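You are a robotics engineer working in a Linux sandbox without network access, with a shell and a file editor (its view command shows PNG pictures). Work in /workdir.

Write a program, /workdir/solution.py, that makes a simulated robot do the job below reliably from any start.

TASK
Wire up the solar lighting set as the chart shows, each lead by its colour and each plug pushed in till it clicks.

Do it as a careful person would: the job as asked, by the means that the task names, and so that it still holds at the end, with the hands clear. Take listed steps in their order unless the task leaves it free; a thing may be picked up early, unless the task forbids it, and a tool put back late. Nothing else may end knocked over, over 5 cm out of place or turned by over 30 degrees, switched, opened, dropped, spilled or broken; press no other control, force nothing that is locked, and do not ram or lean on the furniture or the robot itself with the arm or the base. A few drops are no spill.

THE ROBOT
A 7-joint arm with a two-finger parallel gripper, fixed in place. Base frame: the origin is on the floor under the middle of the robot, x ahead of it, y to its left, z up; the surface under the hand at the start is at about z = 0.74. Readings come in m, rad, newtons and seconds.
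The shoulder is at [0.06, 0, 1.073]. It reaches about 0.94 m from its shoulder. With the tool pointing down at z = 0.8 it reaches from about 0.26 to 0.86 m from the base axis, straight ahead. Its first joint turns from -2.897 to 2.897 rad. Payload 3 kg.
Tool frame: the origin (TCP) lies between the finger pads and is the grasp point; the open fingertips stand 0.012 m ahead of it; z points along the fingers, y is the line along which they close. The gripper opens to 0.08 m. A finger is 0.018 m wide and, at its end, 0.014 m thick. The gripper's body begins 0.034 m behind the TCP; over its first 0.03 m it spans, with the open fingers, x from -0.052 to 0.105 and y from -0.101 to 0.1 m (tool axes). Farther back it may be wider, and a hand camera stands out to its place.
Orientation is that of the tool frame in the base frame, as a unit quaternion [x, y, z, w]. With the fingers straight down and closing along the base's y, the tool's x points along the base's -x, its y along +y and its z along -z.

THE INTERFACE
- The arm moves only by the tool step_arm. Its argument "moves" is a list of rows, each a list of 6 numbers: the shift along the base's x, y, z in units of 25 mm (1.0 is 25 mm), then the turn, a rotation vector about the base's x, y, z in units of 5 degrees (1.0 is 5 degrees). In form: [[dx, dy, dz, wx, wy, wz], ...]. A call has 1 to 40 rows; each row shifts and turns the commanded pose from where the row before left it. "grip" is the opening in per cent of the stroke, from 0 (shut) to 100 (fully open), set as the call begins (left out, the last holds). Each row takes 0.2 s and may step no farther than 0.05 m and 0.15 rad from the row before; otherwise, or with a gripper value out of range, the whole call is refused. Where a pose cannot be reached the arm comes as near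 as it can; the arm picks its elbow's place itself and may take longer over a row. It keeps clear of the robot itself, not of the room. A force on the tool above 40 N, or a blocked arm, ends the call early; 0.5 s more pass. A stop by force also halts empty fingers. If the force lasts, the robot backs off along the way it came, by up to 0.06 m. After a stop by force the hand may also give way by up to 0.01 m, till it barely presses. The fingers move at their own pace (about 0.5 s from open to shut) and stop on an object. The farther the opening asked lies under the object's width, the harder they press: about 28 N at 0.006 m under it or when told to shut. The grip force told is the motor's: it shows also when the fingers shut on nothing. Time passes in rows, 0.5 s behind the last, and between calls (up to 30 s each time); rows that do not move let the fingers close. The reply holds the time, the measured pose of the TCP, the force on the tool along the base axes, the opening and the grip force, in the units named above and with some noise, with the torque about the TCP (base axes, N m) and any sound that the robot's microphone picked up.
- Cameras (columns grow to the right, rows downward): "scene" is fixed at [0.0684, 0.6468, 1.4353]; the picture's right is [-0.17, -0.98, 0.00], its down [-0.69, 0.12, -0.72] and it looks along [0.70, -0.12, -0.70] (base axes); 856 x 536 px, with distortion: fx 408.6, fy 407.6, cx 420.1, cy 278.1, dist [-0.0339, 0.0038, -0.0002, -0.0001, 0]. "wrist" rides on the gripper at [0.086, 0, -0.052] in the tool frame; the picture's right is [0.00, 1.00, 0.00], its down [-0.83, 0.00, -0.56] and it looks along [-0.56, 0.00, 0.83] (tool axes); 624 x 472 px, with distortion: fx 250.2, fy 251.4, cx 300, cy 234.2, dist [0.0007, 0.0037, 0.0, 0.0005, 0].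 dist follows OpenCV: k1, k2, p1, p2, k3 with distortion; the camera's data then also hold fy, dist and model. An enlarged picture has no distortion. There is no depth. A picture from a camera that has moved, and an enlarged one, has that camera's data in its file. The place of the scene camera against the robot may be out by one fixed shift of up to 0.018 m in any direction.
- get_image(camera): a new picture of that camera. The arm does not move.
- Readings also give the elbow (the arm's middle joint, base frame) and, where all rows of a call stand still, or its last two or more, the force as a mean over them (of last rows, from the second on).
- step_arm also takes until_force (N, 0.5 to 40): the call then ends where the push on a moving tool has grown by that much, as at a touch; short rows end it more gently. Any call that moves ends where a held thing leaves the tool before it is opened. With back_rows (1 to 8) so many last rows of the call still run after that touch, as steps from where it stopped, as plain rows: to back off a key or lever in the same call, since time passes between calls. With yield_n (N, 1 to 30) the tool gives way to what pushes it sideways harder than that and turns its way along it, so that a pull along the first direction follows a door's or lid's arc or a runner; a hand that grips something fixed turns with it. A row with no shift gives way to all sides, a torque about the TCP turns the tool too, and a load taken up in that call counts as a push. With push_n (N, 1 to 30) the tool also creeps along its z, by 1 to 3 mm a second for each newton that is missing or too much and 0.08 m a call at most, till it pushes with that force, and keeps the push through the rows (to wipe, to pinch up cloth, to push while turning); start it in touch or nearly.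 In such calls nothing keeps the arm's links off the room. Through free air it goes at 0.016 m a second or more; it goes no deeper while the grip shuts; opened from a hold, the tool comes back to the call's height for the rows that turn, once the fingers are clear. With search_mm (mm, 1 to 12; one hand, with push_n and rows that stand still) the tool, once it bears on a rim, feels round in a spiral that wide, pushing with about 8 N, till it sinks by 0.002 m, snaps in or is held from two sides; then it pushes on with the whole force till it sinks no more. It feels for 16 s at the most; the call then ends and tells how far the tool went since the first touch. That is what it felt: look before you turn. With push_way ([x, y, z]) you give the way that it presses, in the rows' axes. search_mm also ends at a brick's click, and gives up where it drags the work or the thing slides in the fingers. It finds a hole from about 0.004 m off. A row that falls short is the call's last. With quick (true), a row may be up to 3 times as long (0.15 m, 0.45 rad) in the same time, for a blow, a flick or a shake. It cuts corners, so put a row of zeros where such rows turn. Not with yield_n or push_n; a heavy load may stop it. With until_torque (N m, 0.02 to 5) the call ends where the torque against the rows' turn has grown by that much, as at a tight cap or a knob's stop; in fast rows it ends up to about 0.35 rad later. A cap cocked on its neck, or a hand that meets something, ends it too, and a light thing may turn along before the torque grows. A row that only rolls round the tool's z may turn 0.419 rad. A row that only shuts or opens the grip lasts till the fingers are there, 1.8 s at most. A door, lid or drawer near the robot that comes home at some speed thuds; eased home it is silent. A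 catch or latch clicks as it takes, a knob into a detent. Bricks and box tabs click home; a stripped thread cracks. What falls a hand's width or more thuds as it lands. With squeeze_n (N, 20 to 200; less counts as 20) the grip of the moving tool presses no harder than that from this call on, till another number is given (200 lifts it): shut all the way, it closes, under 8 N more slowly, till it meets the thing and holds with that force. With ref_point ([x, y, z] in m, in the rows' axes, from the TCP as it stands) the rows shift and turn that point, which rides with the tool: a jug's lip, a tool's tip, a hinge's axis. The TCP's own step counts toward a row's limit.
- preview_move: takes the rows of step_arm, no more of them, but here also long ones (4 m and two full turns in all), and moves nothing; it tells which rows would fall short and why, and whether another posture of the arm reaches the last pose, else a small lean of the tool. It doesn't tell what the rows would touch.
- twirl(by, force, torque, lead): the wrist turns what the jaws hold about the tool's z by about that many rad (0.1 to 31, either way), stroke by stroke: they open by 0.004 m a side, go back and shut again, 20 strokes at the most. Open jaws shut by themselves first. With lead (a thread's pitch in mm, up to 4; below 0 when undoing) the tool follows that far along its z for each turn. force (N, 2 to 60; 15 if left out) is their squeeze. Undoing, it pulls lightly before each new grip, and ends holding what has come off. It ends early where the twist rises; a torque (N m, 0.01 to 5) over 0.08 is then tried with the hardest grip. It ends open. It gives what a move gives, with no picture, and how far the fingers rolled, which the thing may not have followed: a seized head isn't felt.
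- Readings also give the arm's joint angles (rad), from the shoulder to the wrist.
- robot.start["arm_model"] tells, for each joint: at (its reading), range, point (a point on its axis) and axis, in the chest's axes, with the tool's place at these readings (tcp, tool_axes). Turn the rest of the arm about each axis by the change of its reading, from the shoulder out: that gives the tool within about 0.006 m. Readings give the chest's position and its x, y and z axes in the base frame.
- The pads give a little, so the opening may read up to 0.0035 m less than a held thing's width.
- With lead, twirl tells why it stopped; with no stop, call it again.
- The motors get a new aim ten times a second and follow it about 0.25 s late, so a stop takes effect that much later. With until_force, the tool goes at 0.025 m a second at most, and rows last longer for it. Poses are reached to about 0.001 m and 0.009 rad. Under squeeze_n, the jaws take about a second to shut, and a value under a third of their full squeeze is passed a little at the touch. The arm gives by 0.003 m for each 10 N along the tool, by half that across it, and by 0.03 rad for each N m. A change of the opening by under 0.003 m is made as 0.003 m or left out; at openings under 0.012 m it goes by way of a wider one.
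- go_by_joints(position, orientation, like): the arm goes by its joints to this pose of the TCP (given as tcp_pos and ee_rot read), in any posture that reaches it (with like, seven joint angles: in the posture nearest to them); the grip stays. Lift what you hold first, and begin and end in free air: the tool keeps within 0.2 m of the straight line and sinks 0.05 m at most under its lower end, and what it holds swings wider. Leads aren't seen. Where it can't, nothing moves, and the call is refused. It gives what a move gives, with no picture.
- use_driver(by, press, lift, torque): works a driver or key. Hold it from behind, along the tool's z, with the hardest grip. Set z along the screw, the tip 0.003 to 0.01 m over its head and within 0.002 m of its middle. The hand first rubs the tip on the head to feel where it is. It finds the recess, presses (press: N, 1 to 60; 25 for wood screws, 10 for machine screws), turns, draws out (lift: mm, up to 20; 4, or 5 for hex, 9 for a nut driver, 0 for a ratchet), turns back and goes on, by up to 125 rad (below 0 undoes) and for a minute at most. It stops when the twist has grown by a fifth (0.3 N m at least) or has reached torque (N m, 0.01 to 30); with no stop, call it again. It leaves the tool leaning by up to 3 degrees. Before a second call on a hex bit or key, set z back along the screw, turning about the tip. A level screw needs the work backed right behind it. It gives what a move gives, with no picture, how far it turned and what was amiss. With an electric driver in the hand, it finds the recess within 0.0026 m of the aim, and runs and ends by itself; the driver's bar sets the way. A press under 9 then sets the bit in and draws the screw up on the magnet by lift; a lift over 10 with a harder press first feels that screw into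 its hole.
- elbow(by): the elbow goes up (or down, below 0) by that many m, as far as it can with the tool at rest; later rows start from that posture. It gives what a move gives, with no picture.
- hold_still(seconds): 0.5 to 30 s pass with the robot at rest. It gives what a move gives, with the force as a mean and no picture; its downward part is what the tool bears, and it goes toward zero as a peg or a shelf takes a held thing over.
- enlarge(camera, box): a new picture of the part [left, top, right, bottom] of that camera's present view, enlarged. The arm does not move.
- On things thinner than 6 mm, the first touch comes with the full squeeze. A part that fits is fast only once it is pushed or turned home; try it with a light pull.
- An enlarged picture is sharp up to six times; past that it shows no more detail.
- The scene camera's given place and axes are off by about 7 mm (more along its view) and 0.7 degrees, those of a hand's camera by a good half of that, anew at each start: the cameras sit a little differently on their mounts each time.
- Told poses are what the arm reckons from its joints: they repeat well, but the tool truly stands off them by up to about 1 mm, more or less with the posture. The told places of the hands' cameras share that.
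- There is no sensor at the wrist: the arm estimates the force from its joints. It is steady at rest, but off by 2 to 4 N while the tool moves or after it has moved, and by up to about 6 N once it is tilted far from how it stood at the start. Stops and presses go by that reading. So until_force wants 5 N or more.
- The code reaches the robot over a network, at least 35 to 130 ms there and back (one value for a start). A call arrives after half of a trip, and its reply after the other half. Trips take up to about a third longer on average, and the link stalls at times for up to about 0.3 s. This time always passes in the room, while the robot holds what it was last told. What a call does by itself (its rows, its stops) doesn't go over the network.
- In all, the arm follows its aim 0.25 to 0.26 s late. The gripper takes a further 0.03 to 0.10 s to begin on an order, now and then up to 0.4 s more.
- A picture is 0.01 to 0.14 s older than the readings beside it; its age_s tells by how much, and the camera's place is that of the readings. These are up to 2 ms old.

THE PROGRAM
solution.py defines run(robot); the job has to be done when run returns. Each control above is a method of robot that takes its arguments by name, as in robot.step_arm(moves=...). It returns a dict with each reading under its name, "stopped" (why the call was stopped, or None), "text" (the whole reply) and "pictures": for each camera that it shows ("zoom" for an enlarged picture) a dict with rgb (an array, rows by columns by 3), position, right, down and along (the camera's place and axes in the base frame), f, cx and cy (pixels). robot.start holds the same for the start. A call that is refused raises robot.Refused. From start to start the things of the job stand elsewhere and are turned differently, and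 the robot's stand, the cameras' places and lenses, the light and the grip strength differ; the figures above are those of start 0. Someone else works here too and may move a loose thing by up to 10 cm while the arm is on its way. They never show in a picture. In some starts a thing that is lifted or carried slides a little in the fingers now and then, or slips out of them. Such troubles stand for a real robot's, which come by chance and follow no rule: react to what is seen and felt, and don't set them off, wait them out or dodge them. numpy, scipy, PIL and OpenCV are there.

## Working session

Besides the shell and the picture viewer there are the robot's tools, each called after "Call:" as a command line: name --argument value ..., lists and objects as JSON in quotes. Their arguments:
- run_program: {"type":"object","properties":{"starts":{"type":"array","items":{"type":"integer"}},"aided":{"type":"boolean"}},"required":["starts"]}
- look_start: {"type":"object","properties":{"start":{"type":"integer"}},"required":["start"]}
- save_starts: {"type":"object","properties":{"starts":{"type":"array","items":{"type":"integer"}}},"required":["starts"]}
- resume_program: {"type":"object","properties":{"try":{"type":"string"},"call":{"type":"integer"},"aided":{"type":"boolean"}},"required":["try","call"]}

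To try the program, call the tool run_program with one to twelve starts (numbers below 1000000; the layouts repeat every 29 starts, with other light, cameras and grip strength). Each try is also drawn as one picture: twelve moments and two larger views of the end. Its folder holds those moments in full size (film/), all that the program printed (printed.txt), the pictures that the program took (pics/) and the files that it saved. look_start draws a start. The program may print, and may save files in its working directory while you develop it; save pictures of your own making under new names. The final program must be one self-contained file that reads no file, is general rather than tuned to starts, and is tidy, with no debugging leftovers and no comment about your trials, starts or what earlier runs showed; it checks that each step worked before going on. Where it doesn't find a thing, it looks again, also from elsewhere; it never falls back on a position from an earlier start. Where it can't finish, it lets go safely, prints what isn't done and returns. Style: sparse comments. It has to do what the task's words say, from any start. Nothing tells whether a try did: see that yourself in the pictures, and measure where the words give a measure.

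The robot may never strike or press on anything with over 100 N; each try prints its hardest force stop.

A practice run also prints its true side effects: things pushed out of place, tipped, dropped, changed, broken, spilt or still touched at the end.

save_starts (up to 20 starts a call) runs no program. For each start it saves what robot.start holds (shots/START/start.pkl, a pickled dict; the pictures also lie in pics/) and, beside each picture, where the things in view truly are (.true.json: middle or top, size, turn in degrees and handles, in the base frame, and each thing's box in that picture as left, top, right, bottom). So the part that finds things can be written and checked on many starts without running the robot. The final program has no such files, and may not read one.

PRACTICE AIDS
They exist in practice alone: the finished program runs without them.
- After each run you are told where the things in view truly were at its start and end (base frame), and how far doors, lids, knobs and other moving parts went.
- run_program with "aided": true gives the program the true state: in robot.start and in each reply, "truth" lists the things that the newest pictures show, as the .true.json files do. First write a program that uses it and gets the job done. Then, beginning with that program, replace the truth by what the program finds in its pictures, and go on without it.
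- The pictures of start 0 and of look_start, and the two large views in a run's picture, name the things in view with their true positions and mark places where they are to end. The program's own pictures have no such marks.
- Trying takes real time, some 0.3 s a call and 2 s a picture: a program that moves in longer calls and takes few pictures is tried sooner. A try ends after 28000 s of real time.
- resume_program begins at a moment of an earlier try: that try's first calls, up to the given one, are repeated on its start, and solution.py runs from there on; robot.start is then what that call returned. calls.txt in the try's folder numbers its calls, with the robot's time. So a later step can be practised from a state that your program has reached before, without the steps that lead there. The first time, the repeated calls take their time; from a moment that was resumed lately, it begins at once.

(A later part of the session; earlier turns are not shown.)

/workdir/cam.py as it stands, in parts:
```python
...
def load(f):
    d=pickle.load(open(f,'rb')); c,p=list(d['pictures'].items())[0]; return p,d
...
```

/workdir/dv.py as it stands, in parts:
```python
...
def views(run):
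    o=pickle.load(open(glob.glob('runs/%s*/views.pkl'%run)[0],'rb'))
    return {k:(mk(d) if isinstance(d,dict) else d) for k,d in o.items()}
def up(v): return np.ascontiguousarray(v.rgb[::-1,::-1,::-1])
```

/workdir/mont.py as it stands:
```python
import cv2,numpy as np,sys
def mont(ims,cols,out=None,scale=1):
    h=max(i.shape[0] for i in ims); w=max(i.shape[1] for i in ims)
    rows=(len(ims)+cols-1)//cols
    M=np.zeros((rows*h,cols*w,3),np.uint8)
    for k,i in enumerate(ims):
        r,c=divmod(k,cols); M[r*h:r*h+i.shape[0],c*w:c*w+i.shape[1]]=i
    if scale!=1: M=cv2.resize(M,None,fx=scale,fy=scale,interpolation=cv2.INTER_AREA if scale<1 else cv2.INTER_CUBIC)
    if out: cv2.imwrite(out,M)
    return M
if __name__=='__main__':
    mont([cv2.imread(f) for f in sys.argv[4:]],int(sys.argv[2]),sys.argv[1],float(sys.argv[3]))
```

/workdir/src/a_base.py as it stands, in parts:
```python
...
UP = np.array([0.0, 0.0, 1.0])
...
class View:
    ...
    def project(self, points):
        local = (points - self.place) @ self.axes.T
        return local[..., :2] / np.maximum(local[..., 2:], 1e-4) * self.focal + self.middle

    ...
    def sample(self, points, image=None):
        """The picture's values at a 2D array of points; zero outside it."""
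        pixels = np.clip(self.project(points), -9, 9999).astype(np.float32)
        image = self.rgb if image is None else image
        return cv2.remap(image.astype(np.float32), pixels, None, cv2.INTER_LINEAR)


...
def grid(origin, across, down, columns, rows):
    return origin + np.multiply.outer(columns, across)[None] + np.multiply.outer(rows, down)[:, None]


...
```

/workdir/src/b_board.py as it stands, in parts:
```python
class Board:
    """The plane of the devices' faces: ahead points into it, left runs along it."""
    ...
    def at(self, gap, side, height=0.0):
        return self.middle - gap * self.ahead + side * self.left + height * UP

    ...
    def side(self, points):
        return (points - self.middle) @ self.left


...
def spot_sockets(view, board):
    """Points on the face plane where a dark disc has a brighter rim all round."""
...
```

View /workdir/tmp/a.png

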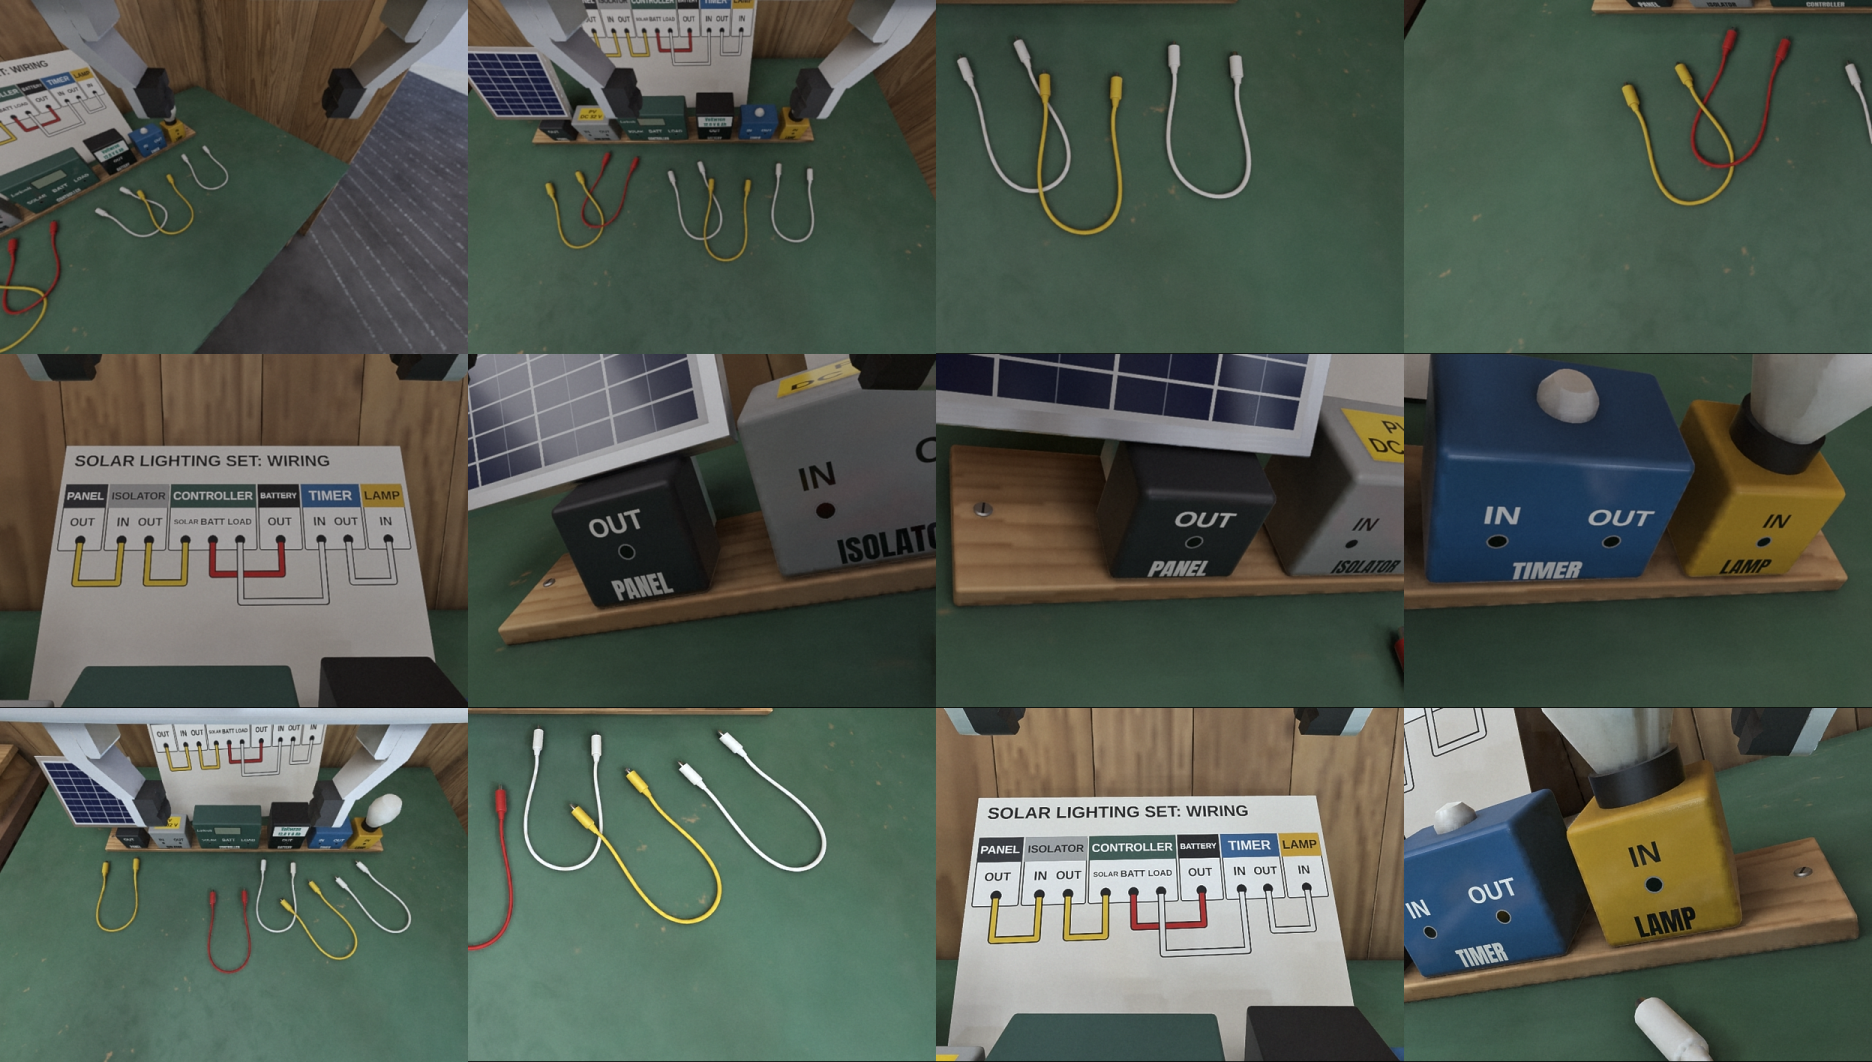

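```bash
cd /workdir && ls && ls src runs && cat src/a_base.py && cat src/b_board.py && cat dv.py && cat e7.py
```

```text
cam.py
dv.py
e1.py
e2.py
e3.py
e4.py
e5.py
e6.py
e7.py
lib0.py
mont.py
pics
ring.py
runs
shots
solution.py
src
start0
tmp
runs:
002_start1
004_start0
005_start0
006_start0
007_start0
008_start0
009_start0
010_start0
010_start16
010_start26

src:
a_base.py
b_board.py
"""Wires the solar lighting set: reads the chart, then plugs in each lead end by end."""
import itertools

import cv2
import numpy as np
from scipy import ndimage
from scipy.optimize import least_squares
from scipy.spatial.transform import Rotation

TABLE = 0.74
UP = np.array([0.0, 0.0, 1.0])
COLOURS = ("yellow", "red", "white")

# The hand camera in the tool frame; its axes are right, down, along.
CAMERA_AT = np.array([0.086, 0.0, -0.052])
CAMERA_LEAN = np.radians(34.3)
CAMERA_AXES = np.array([[0.0, 1.0, 0.0],
                        [-np.cos(CAMERA_LEAN), 0.0, -np.sin(CAMERA_LEAN)],
                        [-np.sin(CAMERA_LEAN), 0.0, np.cos(CAMERA_LEAN)]])

# The set's parts (m).
SOCKETS = 10
SOCKET_HEIGHT = 0.040
SOCKET_RADIUS = 0.003
BOARD_LEDGE = 0.010
PLUG_RADIUS = 0.0065
PLUG_BODY = 0.028
PLUG_PIN = 0.009
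PLUG_BOOT = 0.010
CABLE_RADIUS = 0.0022
CABLE_LENGTH = 0.30


class GiveUp(Exception):
    pass


def heading(yaw):
    return np.array([np.cos(yaw), np.sin(yaw), 0.0])


def wrap(angle):
    return (angle + np.pi) % (2 * np.pi) - np.pi


def tool_axes(yaw, tilt, roll=0.0):
    """Fingers down, leaning by tilt toward the heading yaw, with the camera behind them."""
    turn = Rotation.from_euler("ZXY", [yaw, roll, -tilt]).as_matrix()
    return turn * np.array([-1.0, 1.0, -1.0])


def pose(position, yaw, tilt, roll=0.0):
    return np.r_[position, yaw, tilt, roll]


def shifted(start, by):
    return np.r_[start[:3] + by, start[3:]]


def camera_pose(target, distance, yaw, elevation, roll=0.0):
    """The tool pose that has the target in the middle of the picture."""
    tilt = np.pi / 2 - CAMERA_LEAN - elevation
    axes = tool_axes(yaw, tilt, roll)
    return pose(target - axes @ (CAMERA_AT + distance * CAMERA_AXES[2]), yaw, tilt, roll)


class Arm:
    """Moves through poses [x, y, z, yaw, tilt, roll] and keeps track of the commanded one."""

    def __init__(self, robot):
        self.robot = robot
        self.aim = np.zeros(6)
        self.sounds = ""
        self.take(robot.start)
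        self.aim = self.now.copy()

    def take(self, reply):
        self.reply = reply
        self.tcp = np.array(reply["tcp_pos"], float)
        self.axes = Rotation.from_quat(reply["ee_rot"]).as_matrix()
        yaw, roll, pitch = Rotation.from_matrix(self.axes * np.array([-1.0, 1.0, -1.0])).as_euler("ZXY")
        self.now = pose(self.tcp, self.aim[3] + wrap(yaw - self.aim[3]), -pitch, roll)
        self.force = np.array(reply["ft_force"], float)
        self.width = reply["gripper_width"]
        self.sounds += str(reply.get("heard", ""))

    def rows(self, poses, speed):
        rows, last = [], self.aim
        for goal in poses:
            change = goal - last
            count = int(max(1, np.ceil(np.linalg.norm(change[:3]) / speed),
                            np.ceil(np.linalg.norm(change[3:]) / 0.12)))
            frames = [tool_axes(*(last + change * i / count)[3:]) for i in range(count + 1)]
            for before, after in zip(frames, frames[1:]):
                turn = Rotation.from_matrix(after @ before.T).as_rotvec()
                rows.append(np.r_[change[:3] / count / 0.025, turn / np.radians(5)].tolist())
            last = goal
        return rows

    def step(self, *poses, speed=0.04, **options):
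        """Runs through the poses as commanded; False if the arm was stopped on the way."""
        rows = self.rows(poses, speed)
        self.aim = poses[-1].copy()
        for first in range(0, len(rows), 40):
            self.take(self.robot.step_arm(moves=rows[first:first + 40], **options))
            if self.reply["stopped"]:
                self.aim = self.now.copy()
                return False
        return True

    def near(self, goal, distance=0.003, angle=0.02):
        return (np.linalg.norm(self.now[:3] - goal[:3]) < distance
                and np.abs(self.now[3:] - goal[3:]).max() < angle)

    def move(self, *poses, **options):
        """A move through free air; True if the last pose was reached."""
        if not self.step(*poses, **options):
            return False
        if not self.near(poses[-1]) and "out of reach" not in self.reply["text"]:
            self.aim = self.now.copy()
            self.step(poses[-1], **options)
        return self.near(poses[-1])

    def reaches(self, *poses):
        rows = self.rows(poses, 0.04)
        if len(rows) > 40:
            rows = self.rows(poses, 0.15)
        return "fall short" not in self.robot.preview_move(moves=rows[:40])["text"]

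    def grip(self, opening):
        self.take(self.robot.step_arm(moves=[[0.0] * 6], grip=min(100.0, opening / 0.0008)))

    def rest(self):
        self.take(self.robot.hold_still(seconds=0.5))


class View:
    """A picture of the hand camera; mount is the camera's place and misturn in its own axes."""

    def __init__(self, picture, tcp, mount):
        self.rgb = picture.get("rgb")
        self.focal = np.array([picture["f"], picture.get("fy", picture["f"])], float)
        self.middle = np.array([picture["cx"], picture["cy"]], float)
        self.told_axes = np.array([picture["right"], picture["down"], picture["along"]], float)
        self.tcp = tcp
        self.remount(mount)

    def remount(self, mount):
        self.place = self.tcp + mount[:3] @ self.told_axes
        self.axes = Rotation.from_rotvec(mount[3:]).as_matrix() @ self.told_axes

    def project(self, points):
        local = (points - self.place) @ self.axes.T
        return local[..., :2] / np.maximum(local[..., 2:], 1e-4) * self.focal + self.middle

    def sees(self, points):
        pixels = self.project(points)
        return ((pixels >= 1) & (pixels <= np.array(self.rgb.shape[1::-1]) - 2)).all(-1)

    def sample(self, points, image=None):
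        """The picture's values at a 2D array of points; zero outside it."""
        pixels = np.clip(self.project(points), -9, 9999).astype(np.float32)
        image = self.rgb if image is None else image
        return cv2.remap(image.astype(np.float32), pixels, None, cv2.INTER_LINEAR)


class Camera:
    def __init__(self, arm):
        self.arm = arm
        self.lens = {key: arm.robot.start["pictures"]["wrist"][key] for key in ("f", "cx", "cy")}
        self.size = np.array(arm.robot.start["pictures"]["wrist"]["rgb"].shape[1::-1])
        self.mount = np.r_[CAMERA_AXES @ CAMERA_AT, np.zeros(3)]
        self.cloth = None

    def look(self, points=None):
        """Takes a picture, enlarged so that the given points just fit into it."""
        robot = self.arm.robot
        if points is None:
            return View(robot.get_image(camera="wrist")["pictures"]["wrist"], self.arm.tcp, self.mount)
        right, down, along = CAMERA_AXES @ self.arm.axes.T
        whole = View(dict(self.lens, right=right, down=down, along=along), self.arm.tcp, self.mount)
        pixels = np.clip(whole.project(np.reshape(points, (-1, 3))), 0, self.size)
        low, high = pixels.min(0), pixels.max(0)
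        span = self.size * np.clip(((high - low) / self.size).max(), 1 / 6, 0.9)
        corner = np.clip((low + high - span) / 2, 0, self.size - span)
        box = [int(round(value)) for value in np.r_[corner, corner + span]]
        return View(robot.enlarge(camera="wrist", box=box)["pictures"]["zoom"], self.arm.tcp, self.mount)


def grid(origin, across, down, columns, rows):
    return origin + np.multiply.outer(columns, across)[None] + np.multiply.outer(rows, down)[:, None]


def cloth_colour(rgb):
    """The colour of the green table top, the reference for all other colours."""
    pixels = rgb.reshape(-1, 3).astype(float)
    green = (pixels[:, 1] > 1.12 * pixels[:, 0]) & (pixels[:, 1] > 1.02 * pixels[:, 2]) & (pixels[:, 1] > 30)
    return np.median(pixels[green], 0) if green.sum() > 500 else None


class Board:
    """The plane of the devices' faces: ahead points into it, left runs along it."""

    def __init__(self, middle, yaw, length):
        self.middle, self.yaw, self.length = np.r_[middle[:2], TABLE], yaw, length
        self.ahead, self.left = heading(yaw), heading(yaw + np.pi / 2)
        self.sockets = None

    def at(self, gap, side, height=0.0):
        return self.middle - gap * self.ahead + side * self.left + height * UP

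    def gap(self, points):
        return (self.middle - points) @ self.ahead

    def side(self, points):
        return (points - self.middle) @ self.left


def is_cloth(tint):
    red, green, blue = np.moveaxis(tint, -1, 0)
    return (green > 0.35) & (np.abs(red - green) < 0.16 * green) & (np.abs(blue - green) < 0.14 * green)


def is_wood(tint):
    red, green, blue = np.moveaxis(tint, -1, 0)
    return (green > 0.3) & (red > 1.4 * green) & (red < 2.3 * green) & (blue < green) & (blue > 0.6 * green)


def spot_board(view):
    """Finds the board by its front edge: cloth before it, wood on it and devices above it."""
    cloth = cloth_colour(view.rgb)
    if cloth is None:
        return None
    tint = view.rgb / cloth
    facing = np.arctan2(view.axes[2, 1], view.axes[2, 0])
    rays = np.array([heading(facing + turn) for turn in np.arange(-1.4, 1.4, 0.005)])
    floor = np.r_[view.place[:2], TABLE] + np.arange(0.1, 1.0, 0.002)[:, None, None] * rays
    seen = view.sample(floor, tint)
    before = ndimage.uniform_filter1d(is_cloth(seen).astype(float), 6, axis=0)
    after = ndimage.uniform_filter1d(is_wood(seen).astype(float), 5, axis=0)
    step = np.roll(before, 5, axis=0) + np.roll(after, -3, axis=0)
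    step += 0.1 * np.gradient(seen[..., 0] - seen[..., 1], axis=0)
    edge = floor[(step > 1.4) & (step == ndimage.maximum_filter1d(step, 15, axis=0))]
    if len(edge) < 40:
        return None
    above = view.sample(edge[None] + SOCKET_HEIGHT * UP, tint)[0]
    edge = edge[~is_wood(above) & above.any(1)]
    if len(edge) < 40:
        return None

    best = []
    for yaw in np.arange(-np.pi / 2, np.pi / 2, 0.005):
        depth = edge @ heading(yaw)
        order = np.sort(depth)
        counts = np.searchsorted(order, order + 0.008) - np.arange(len(order))
        if counts.max() > len(best):
            best = edge[np.abs(depth - order[counts.argmax()] - 0.004) <= 0.0041]
    centre = best.mean(0)
    ahead = np.r_[np.linalg.svd(best[:, :2] - centre[:2], full_matrices=False)[2][1], 0.0]
    ahead *= np.sign(ahead @ centre)
    line = Board(centre + BOARD_LEDGE * ahead, np.arctan2(ahead[1], ahead[0]), 0.0)
    sides = np.sort(line.side(best))
    sides = max(np.split(sides, np.flatnonzero(np.diff(sides) > 0.1) + 1), key=len)
    band = view.sample(grid(line.at(0, 0, SOCKET_HEIGHT), line.left, UP,
                            np.arange(sides[0], sides[-1] + 0.004, 0.004), np.zeros(1)), tint)[0]
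    if sides[-1] - sides[0] < 0.2 or is_wood(band).mean() > 0.4:
        return None
    return Board(line.at(0, (sides[0] + sides[-1]) / 2), line.yaw, sides[-1] - sides[0])


def peaks(score, least, apart):
    """Rows of (column, row, score) of the local maxima, best first, to a fraction of a pixel."""
    found = []
    tops = (score > least) & (score == ndimage.maximum_filter(score, apart))
    for row, column in np.argwhere(tops[1:-1, 1:-1]) + 1:
        place = []
        for low, top, high in (score[row, column - 1:column + 2], score[row - 1:row + 2, column]):
            place.append(0.5 * (low - high) / min(low - 2 * top + high, -1e-9))
        found.append((column + place[0], row + place[1], score[row, column]))
    return np.array(sorted(found, key=lambda peak: -peak[2])).reshape(-1, 3)


def spot_sockets(view, board):
    """Points on the face plane where a dark disc has a brighter rim all round."""
    pixel = 0.0003
    sides = np.arange(-board.length / 2, board.length / 2, pixel)
    heights = np.arange(-0.022, 0.022, pixel)
    origin = board.at(0, 0, SOCKET_HEIGHT)
    points = grid(origin, board.left, UP, sides, heights)
    grey = view.sample(points).max(2)
    radius = np.hypot(*np.mgrid[-12:13, -12:13]) * pixel
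    rim = np.clip((radius - SOCKET_RADIUS) / 0.0006 + 0.5, 0, 1).astype(np.float32)
    inside = (radius < SOCKET_RADIUS + 0.0006).astype(np.float32)
    score = np.nan_to_num(cv2.matchTemplate(np.pad(grey, 12, "edge"), rim, cv2.TM_CCOEFF_NORMED, mask=inside),
                          posinf=0.0, neginf=0.0)
    score[ndimage.minimum_filter(view.sees(points), 27) == 0] = 0.0
    return [(origin + (sides[0] + column * pixel) * board.left + (heights[0] + row * pixel) * UP, value)
            for column, row, value in peaks(score, 0.6, 31)]
import pickle,glob,numpy as np,cv2
from mont import mont
np.set_printoptions(linewidth=200,suppress=True,precision=4)
for _f in sorted(glob.glob('src/[a-y]_*.py')): exec(compile(open(_f).read(),_f,'exec'))
def mk(d):
    v=View.__new__(View); v.__dict__.update(d); return v
def views(run):
    o=pickle.load(open(glob.glob('runs/%s*/views.pkl'%run)[0],'rb'))
    return {k:(mk(d) if isinstance(d,dict) else d) for k,d in o.items()}
def up(v): return np.ascontiguousarray(v.rgb[::-1,::-1,::-1])
import pickle
def run(robot):
    arm=Arm(robot); cam=Camera(arm); out={}
    def keep(n,v): out[n]=dict(v.__dict__)
    arm.move(pose([.42,0,1.15],0,.1),grip=100)
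    v=cam.look(); keep('first',v); b=spot_board(v)
    print('B0',b and (b.middle,np.degrees(b.yaw),b.length))
    if b is not None:
      for i in range(2):
        cp=b.at(.30,0,.45); tilt=np.radians(-12)
        p=pose(cp-tool_axes(b.yaw,tilt)@CAMERA_AT,b.yaw,tilt)
        print(arm.move(p),arm.reply['joint angles'],np.round(p,3))
        v=cam.look(); keep('survey%d'%i,v); b2=spot_board(v)
        print('B1',b2 and (b2.middle,np.degrees(b2.yaw),b2.length))
        if b2 is None: break
        d=np.linalg.norm(b2.middle-b.middle); b=b2
        if d<.03: break
      out['board']=(b.middle,b.yaw,b.length)
      for k,(s0,s1) in enumerate([(-.56,.02),(-.02,.56)]):
        keep('tile%d'%k,cam.look([b.at(g,s) for g in (0,.42) for s in (s0,s1)]))
      print(arm.move(camera_pose(b.at(-.21,0,.21),.42,b.yaw,np.radians(12))))
      keep('chart',cam.look([b.at(-.21,s,h) for s in (-.26,.26) for h in (.06,.27)]))
      k=0
      for s in np.linspace(.28,-.28,5):
        for dist,yaw,el,roll in [(.21,.3,.4,.35),(.26,-.3,.8,-.35)][::1 if k%4==0 else -1]:
            sg=1 if (k//2)%2==0 else -1
            t=b.at(0,s,SOCKET_HEIGHT)
            ok=arm.move(camera_pose(t,dist,b.yaw+yaw*sg,el,roll))
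            if not ok: print('short',k,arm.reply['text'][-400:-150])
            keep('cal%d'%k,cam.look([t+b.left*x for x in (-.11,.11)])); k+=1
    pickle.dump(out,open('views.pkl','wb'))
```

```bash
cd /workdir && cat mont.py && cat > t1.py <<'E'
from dv import *
import json,time
for run,st in (('010_start0',0),('010_start16',16),('010_start26',26)):
    V=views(run); b=Board(*V['board'])
    print(run,b.middle,np.degrees(b.yaw),b.length)
    ims=[]
    for k in range(10):
        v=V['cal%d'%k]; t=time.time()
        s=spot_sockets(v,b)
        print(k,'%.2fs'%(time.time()-t),[(round(b.side(p)*1e3),round((p[2]-.78)*1e3,1),round(float(q),2)) for p,q in s])
        im=v.rgb.copy()
        for p,q in s: cv2.circle(im,tuple(np.round(v.project(p)).astype(int)),14,(255,0,255),1)
        ims.append(np.ascontiguousarray(im[::-1,::-1,::-1]))
    cv2.imwrite('tmp/cal_%d.png'%st,np.vstack([np.hstack([cv2.resize(i,None,fx=.65,fy=.65,interpolation=cv2.INTER_AREA) for i in ims[r*4:r*4+4]]) for r in range(2)]))
t=json.load(open(glob.glob('shots/0/pics/*wrist*.true.json')[0])); print(json.dumps(t)[:3000])
E
python3 t1.py
```

```text
import cv2,numpy as np,sys
def mont(ims,cols,out=None,scale=1):
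    h=max(i.shape[0] for i in ims); w=max(i.shape[1] for i in ims)
    rows=(len(ims)+cols-1)//cols
    M=np.zeros((rows*h,cols*w,3),np.uint8)
    for k,i in enumerate(ims):
        r,c=divmod(k,cols); M[r*h:r*h+i.shape[0],c*w:c*w+i.shape[1]]=i
    if scale!=1: M=cv2.resize(M,None,fx=scale,fy=scale,interpolation=cv2.INTER_AREA if scale<1 else cv2.INTER_CUBIC)
    if out: cv2.imwrite(out,M)
    return M
if __name__=='__main__':
    mont([cv2.imread(f) for f in sys.argv[4:]],int(sys.argv[2]),sys.argv[1],float(sys.argv[3]))
010_start0 [ 0.7495 -0.044   0.74  ] -0.2829262213868937 0.7745226371498486
0 0.26s [(311, np.float64(9.3), 0.84)]
1 0.16s [(296, np.float64(-0.7), 0.87), (195, np.float64(-15.7), 0.66), (372, np.float64(-4.2), 0.62), (286, np.float64(-15.8), 0.61)]
2 0.16s [(92, np.float64(-0.2), 0.78), (84, np.float64(-15.7), 0.6)]
3 0.16s [(92, np.float64(11.2), 0.76)]
4 0.17s [(-1, np.float64(10.1), 0.85), (-21, np.float64(10.1), 0.69), (-107, np.float64(10.2), 0.62)]
5 0.16s [(-15, np.float64(0.8), 0.87), (96, np.float64(0.6), 0.78), (-34, np.float64(0.8), 0.7), (-21, np.float64(-14.2), 0.65), (33, np.float64(-14.3), 0.61), (89, np.float64(-14.8), 0.6)]
6 0.16s [(-101, np.float64(1.8), 0.88), (-205, np.float64(-13.5), 0.63), (-252, np.float64(-13.4), 0.61), (-111, np.float64(-13.4), 0.61)]
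7 0.15s [(-101, np.float64(12.1), 0.86), (-242, np.float64(11.9), 0.86), (-111, np.float64(-2.5), 0.65)]
8 0.15s [(-226, np.float64(11.2), 0.85)]
9 0.17s [(-238, np.float64(3.1), 0.87), (-325, np.float64(-11.6), 0.74), (-200, np.float64(-11.9), 0.63), (-248, np.float64(-11.8), 0.62)]
010_start16 [ 0.7514 -0.2014  0.74  ] 0.1203757971632253 0.7636586112286915
0 0.17s [(311, np.float64(13.1), 0.89), (303, np.float64(-1.0), 0.85), (217, np.float64(-1.0), 0.76), (176, np.float64(-16.8), 0.61)]
1 0.14s [(206, np.float64(-8.5), 0.92), (301, np.float64(6.3), 0.88), (292, np.float64(-8.2), 0.87), (378, np.float64(10.1), 0.65)]
2 0.15s [(219, np.float64(-8.2), 0.85), (41, np.float64(-8.8), 0.85), (174, np.float64(-8.4), 0.82), (93, np.float64(-8.6), 0.81), (101, np.float64(5.8), 0.7), (91, np.float64(6.1), 0.6)]
3 0.14s [(89, np.float64(-0.4), 0.83), (38, np.float64(-0.5), 0.82), (169, np.float64(-0.4), 0.8), (214, np.float64(-0.4), 0.79), (97, np.float64(13.7), 0.69), (173, np.float64(-16.4), 0.61), (87, np.float64(14.0), 0.61)]
4 0.15s [(100, np.float64(-1.3), 0.89), (2, np.float64(12.8), 0.89), (-98, np.float64(12.7), 0.88), (48, np.float64(-1.4), 0.85), (-3, np.float64(-1.4), 0.77), (-16, np.float64(12.7), 0.7), (9, np.float64(12.6), 0.63), (39, np.float64(13.1), 0.62)]
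5 0.17s [(-8, np.float64(5.6), 0.89), (-13, np.float64(-8.9), 0.86), (38, np.float64(-8.9), 0.85), (90, np.float64(-8.8), 0.83), (-26, np.float64(5.6), 0.73), (98, np.float64(5.8), 0.7), (-1, np.float64(5.3), 0.64)]
6 0.20s [(-96, np.float64(6.2), 0.89), (-232, np.float64(6.5), 0.88), (-241, np.float64(-7.9), 0.87), (-105, np.float64(-8.2), 0.85), (-196, np.float64(-8.0), 0.82)]
7 0.15s [(-236, np.float64(13.7), 0.88), (-100, np.float64(13.6), 0.88), (-199, np.float64(-0.5), 0.82), (-109, np.float64(-0.5), 0.77)]
8 0.19s [(-225, np.float64(12.5), 0.87), (-187, np.float64(-1.8), 0.85), (-309, np.float64(-1.8), 0.77), (-233, np.float64(-1.9), 0.76)]
9 0.21s [(-321, np.float64(-9.4), 0.91), (-236, np.float64(5.4), 0.88), (-245, np.float64(-9.2), 0.84), (-199, np.float64(-9.1), 0.83), (-351, np.float64(-6.1), 0.64), (-352, np.float64(-20.5), 0.62)]
010_start26 [0.6675 0.4573 0.74  ] 44.96050615977588 0.7652286422727516
0 0.15s [(302, np.float64(10.7), 0.89), (294, np.float64(-3.5), 0.86), (207, np.float64(-3.2), 0.79), (246, np.float64(5.0), 0.61)]
1 0.14s [(199, np.float64(-8.5), 0.95), (286, np.float64(-8.2), 0.92), (295, np.float64(6.7), 0.89), (375, np.float64(9.9), 0.64)]
2 0.14s [(164, np.float64(-5.2), 0.91), (83, np.float64(-5.0), 0.91), (210, np.float64(-5.4), 0.86), (91, np.float64(9.6), 0.72), (81, np.float64(10.1), 0.62)]
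3 0.14s [(82, np.float64(-3.8), 0.87), (164, np.float64(-4.0), 0.86), (210, np.float64(-4.2), 0.77), (90, np.float64(10.5), 0.72), (81, np.float64(10.9), 0.64)]
4 0.18s [(93, np.float64(-4.1), 0.94), (-7, np.float64(10.7), 0.89), (40, np.float64(-3.9), 0.88), (-12, np.float64(-3.6), 0.87), (-26, np.float64(10.8), 0.72), (30, np.float64(10.7), 0.65), (90, np.float64(10.9), 0.64), (0, np.float64(10.5), 0.64)]
5 0.20s [(-21, np.float64(-8.2), 0.93), (32, np.float64(-8.2), 0.9), (-15, np.float64(6.7), 0.88), (85, np.float64(-8.1), 0.84), (93, np.float64(7.0), 0.73), (-34, np.float64(6.7), 0.71), (-7, np.float64(6.6), 0.64), (23, np.float64(7.0), 0.63)]
6 0.19s [(-205, np.float64(-4.4), 0.9), (-114, np.float64(-4.7), 0.89), (-105, np.float64(9.8), 0.89)]
7 0.20s [(-243, np.float64(10.3), 0.88), (-106, np.float64(10.0), 0.88), (-207, np.float64(-4.1), 0.85), (-115, np.float64(-4.4), 0.83)]
8 0.22s [(-242, np.float64(-3.9), 0.91), (-196, np.float64(-4.1), 0.91), (-234, np.float64(10.4), 0.9), (-318, np.float64(-3.5), 0.84)]
9 0.21s [(-327, np.float64(-8.4), 0.93), (-241, np.float64(6.7), 0.88), (-250, np.float64(-8.3), 0.88), (-203, np.float64(-8.3), 0.84)]
{"time_s": 0.0, "things": [{"name": "yellow lead", "centre": [0.515, -0.214, 0.743], "corners": [[0.587, -0.159, 0.746], [0.458, -0.192, 0.742], [0.471, -0.257, 0.742], [0.604, -0.237, 0.746]], "top_z": 0.746, "box": [94, 169, 172, 246]}, {"name": "yellow plug", "centre": [0.61, -0.155, 0.746], "size": [0.013, 0.013, 0.048], "yaw": -78.0, "tilt": 90, "foot_top_z": [0.74, 0.753], "box": [169, 237, 183, 257]}, {"name": "yellow plug", "centre": [0.626, -0.233, 0.746], "size": [0.013, 0.013, 0.048], "yaw": -79.0, "tilt": 90, "foot_top_z": [0.74, 0.753], "box": [133, 244, 148, 263]}, {"name": "yellow lead", "centre": [0.526, 0.265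, 0.743], "corners": [[0.478, 0.303, 0.742], [0.473, 0.236, 0.742], [0.605, 0.219, 0.746], [0.612, 0.298, 0.746]], "top_z": 0.746, "box": [360, 176, 422, 250]}, {"name": "yellow plug", "centre": [0.634, 0.297, 0.746], "size": [0.013, 0.013, 0.048], "yaw": -95.0, "tilt": 90, "foot_top_z": [0.74, 0.753], "box": [391, 249, 401, 267]}, {"name": "yellow plug", "centre": [0.628, 0.217, 0.746], "size": [0.013, 0.013, 0.048], "yaw": -95.0, "tilt": 90, "foot_top_z": [0.74, 0.753], "box": [354, 246, 363, 265]}, {"name": "red lead", "centre": [0.526, 0.118, 0.743], "corners": [[0.491, 0.168, 0.742], [0.467, 0.106, 0.742], [0.588, 0.051, 0.746], [0.618, 0.125, 0.746]], "top_z": 0.746, "box": [276, 177, 343, 252]}, {"name": "red plug", "centre": [0.639, 0.117, 0.746], "size": [0.013, 0.013, 0.048], "yaw": -112.0, "tilt": 90, "foot_top_z": [0.74, 0.753], "box": [304, 251, 316, 268]}, {"name": "red plug", "centre": [0.609, 0.042, 0.746], "size": [0.013, 0.013, 0.048], "yaw": -112.0, "tilt": 90, "foot_top_z": [0.74, 0.753], "box": [268, 238, 279, 257]}, {"name": "white lead", "centre": [0.486, -0.28, 0.745], "corners": [[0.456, -0.226, 0.747], [0.425, -0.28, 0.742], [0.542, -0.354, 0.746], [0.576, -0.285, 0.748]], "top_z": 0.748, "box": [56, 153, 116, 234]}, {"name": "white plug", "centre": [0.596, -0.295, 0.747], "size": [0.013, 0.013, 0.048], "yaw": -118.0, "tilt": 88, "foot_top_z": [0.739, 0.755], "box": [99, 233, 109, 251]}, {"name": "white plug", "centre": [0.562, -0.366, 0.746], "size": [0.013, 0.013, 0.048], "yaw": -121.0, "tilt": 90, "foot_top_z": [0.74, 0.753], "box": [55, 218, 65, 237]}, {"name": "white lead", "centre": [0.565, -0.107, 0.743], "corners": [[0.639, -0.069, 0.746], [0.508, -0.075, 0.742], [0.511, -0.133, 0.742], [0.655, -0.147, 0.746]], "top_z": 0.746, "box": [170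, 195, 222, 266]}, {"name": "white plug", "centre": [0.662, -0.064, 0.746], "size": [0.013, 0.013, 0.048], "yaw": -79.0, "tilt": 90, "foot_top_z": [0.74, 0.753], "box": [220, 258, 230, 276]}, {"name": "white plug", "centre": [0.678, -0.142, 0.746], "size": [0.013, 0.013, 0.048], "yaw": -79.0, "tilt": 90, "foot_top_z": [0.74, 0.753], "box": [184, 264, 197, 281]}]}
```

View /workdir/tmp/cal_0.png

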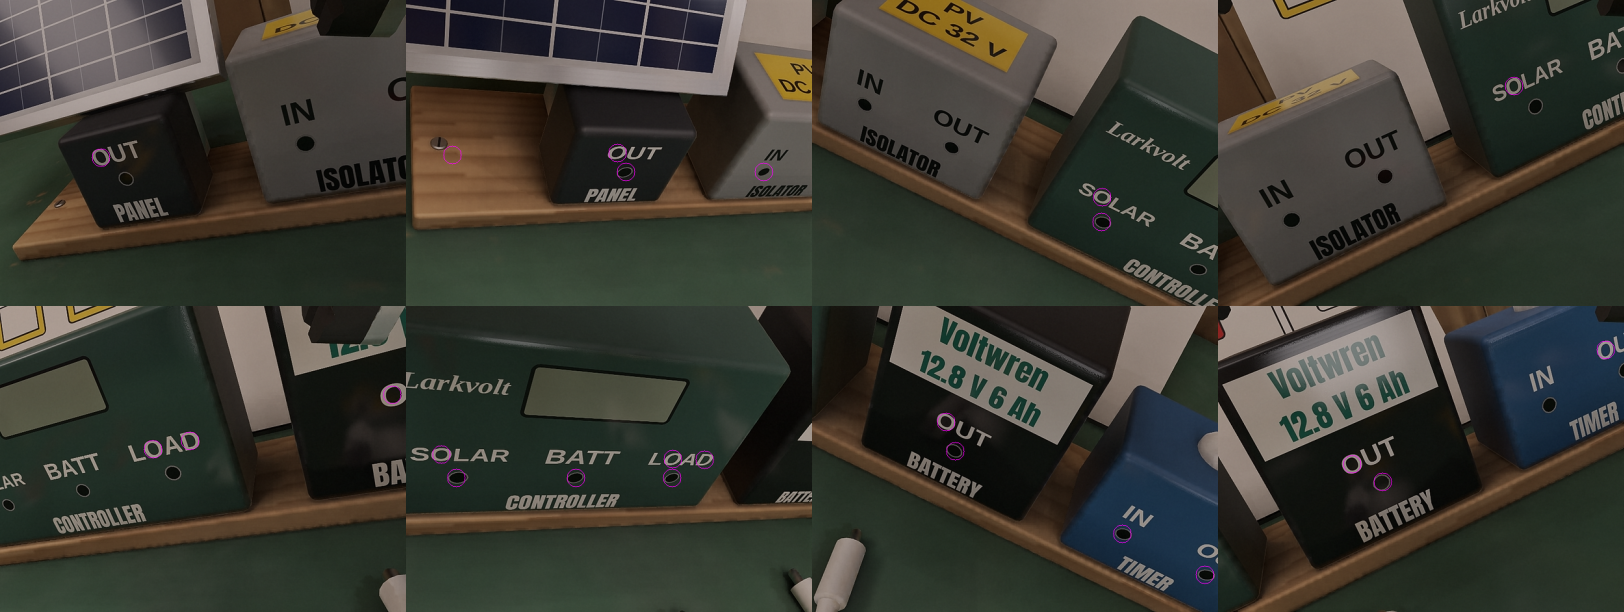

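View /workdir/tmp/cal_16.png

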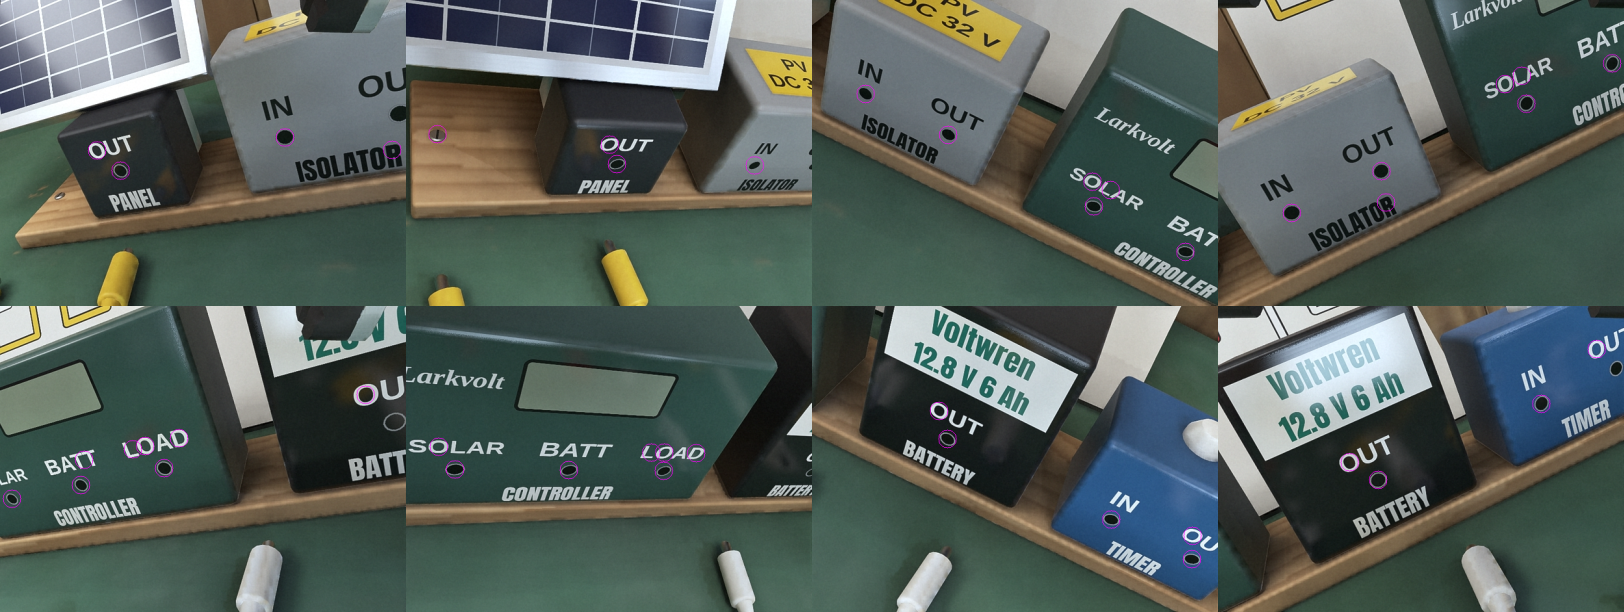

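```bash
cd /workdir && cat > t2.py <<'E'
from dv import *
rows=[]
for run,st in (('010_start0',0),('010_start16',16),('010_start26',26)):
    V=views(run); b=Board(*V['board'])
    for k,s0 in ((0,.19),(1,.19),(4,-.02),(6,-.22)):
        v=V['cal%d'%k]
        pts=grid(b.at(.008,0,.04),-b.left,-UP,-np.arange(s0+.13,s0,-.0002),np.arange(-.018,.018,.0002))[:,:649]
        rows.append(v.sample(pts)[...,::-1].clip(0,255).astype(np.uint8))
mont(rows,2,'tmp/a.png')
E
python3 t2.py
```

```text
(no output)
```

View /workdir/tmp/a.png

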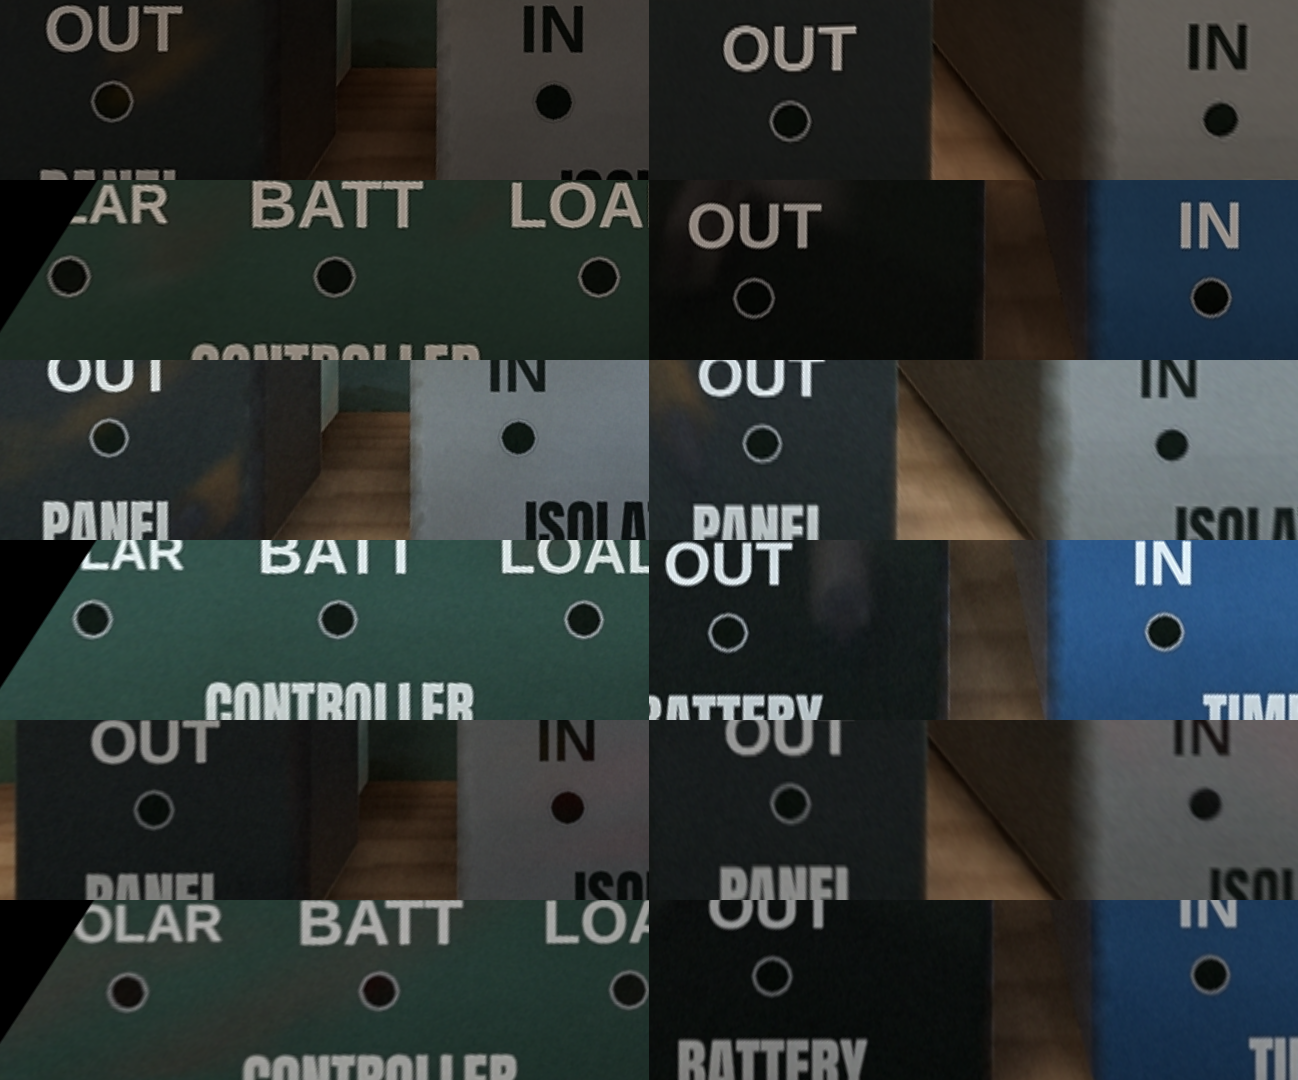

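```bash
cd /workdir && cat > t3.py <<'E'
from dv import *
ims=[]
for run in ('010_start0','010_start16','010_start26'):
    V=views(run); ims+=[up(V['chart']),up(V['tile1']),up(V['tile0'])]
mont(ims,3,'tmp/a.png',.9)
E
python3 t3.py
```

```text
(no output)
```

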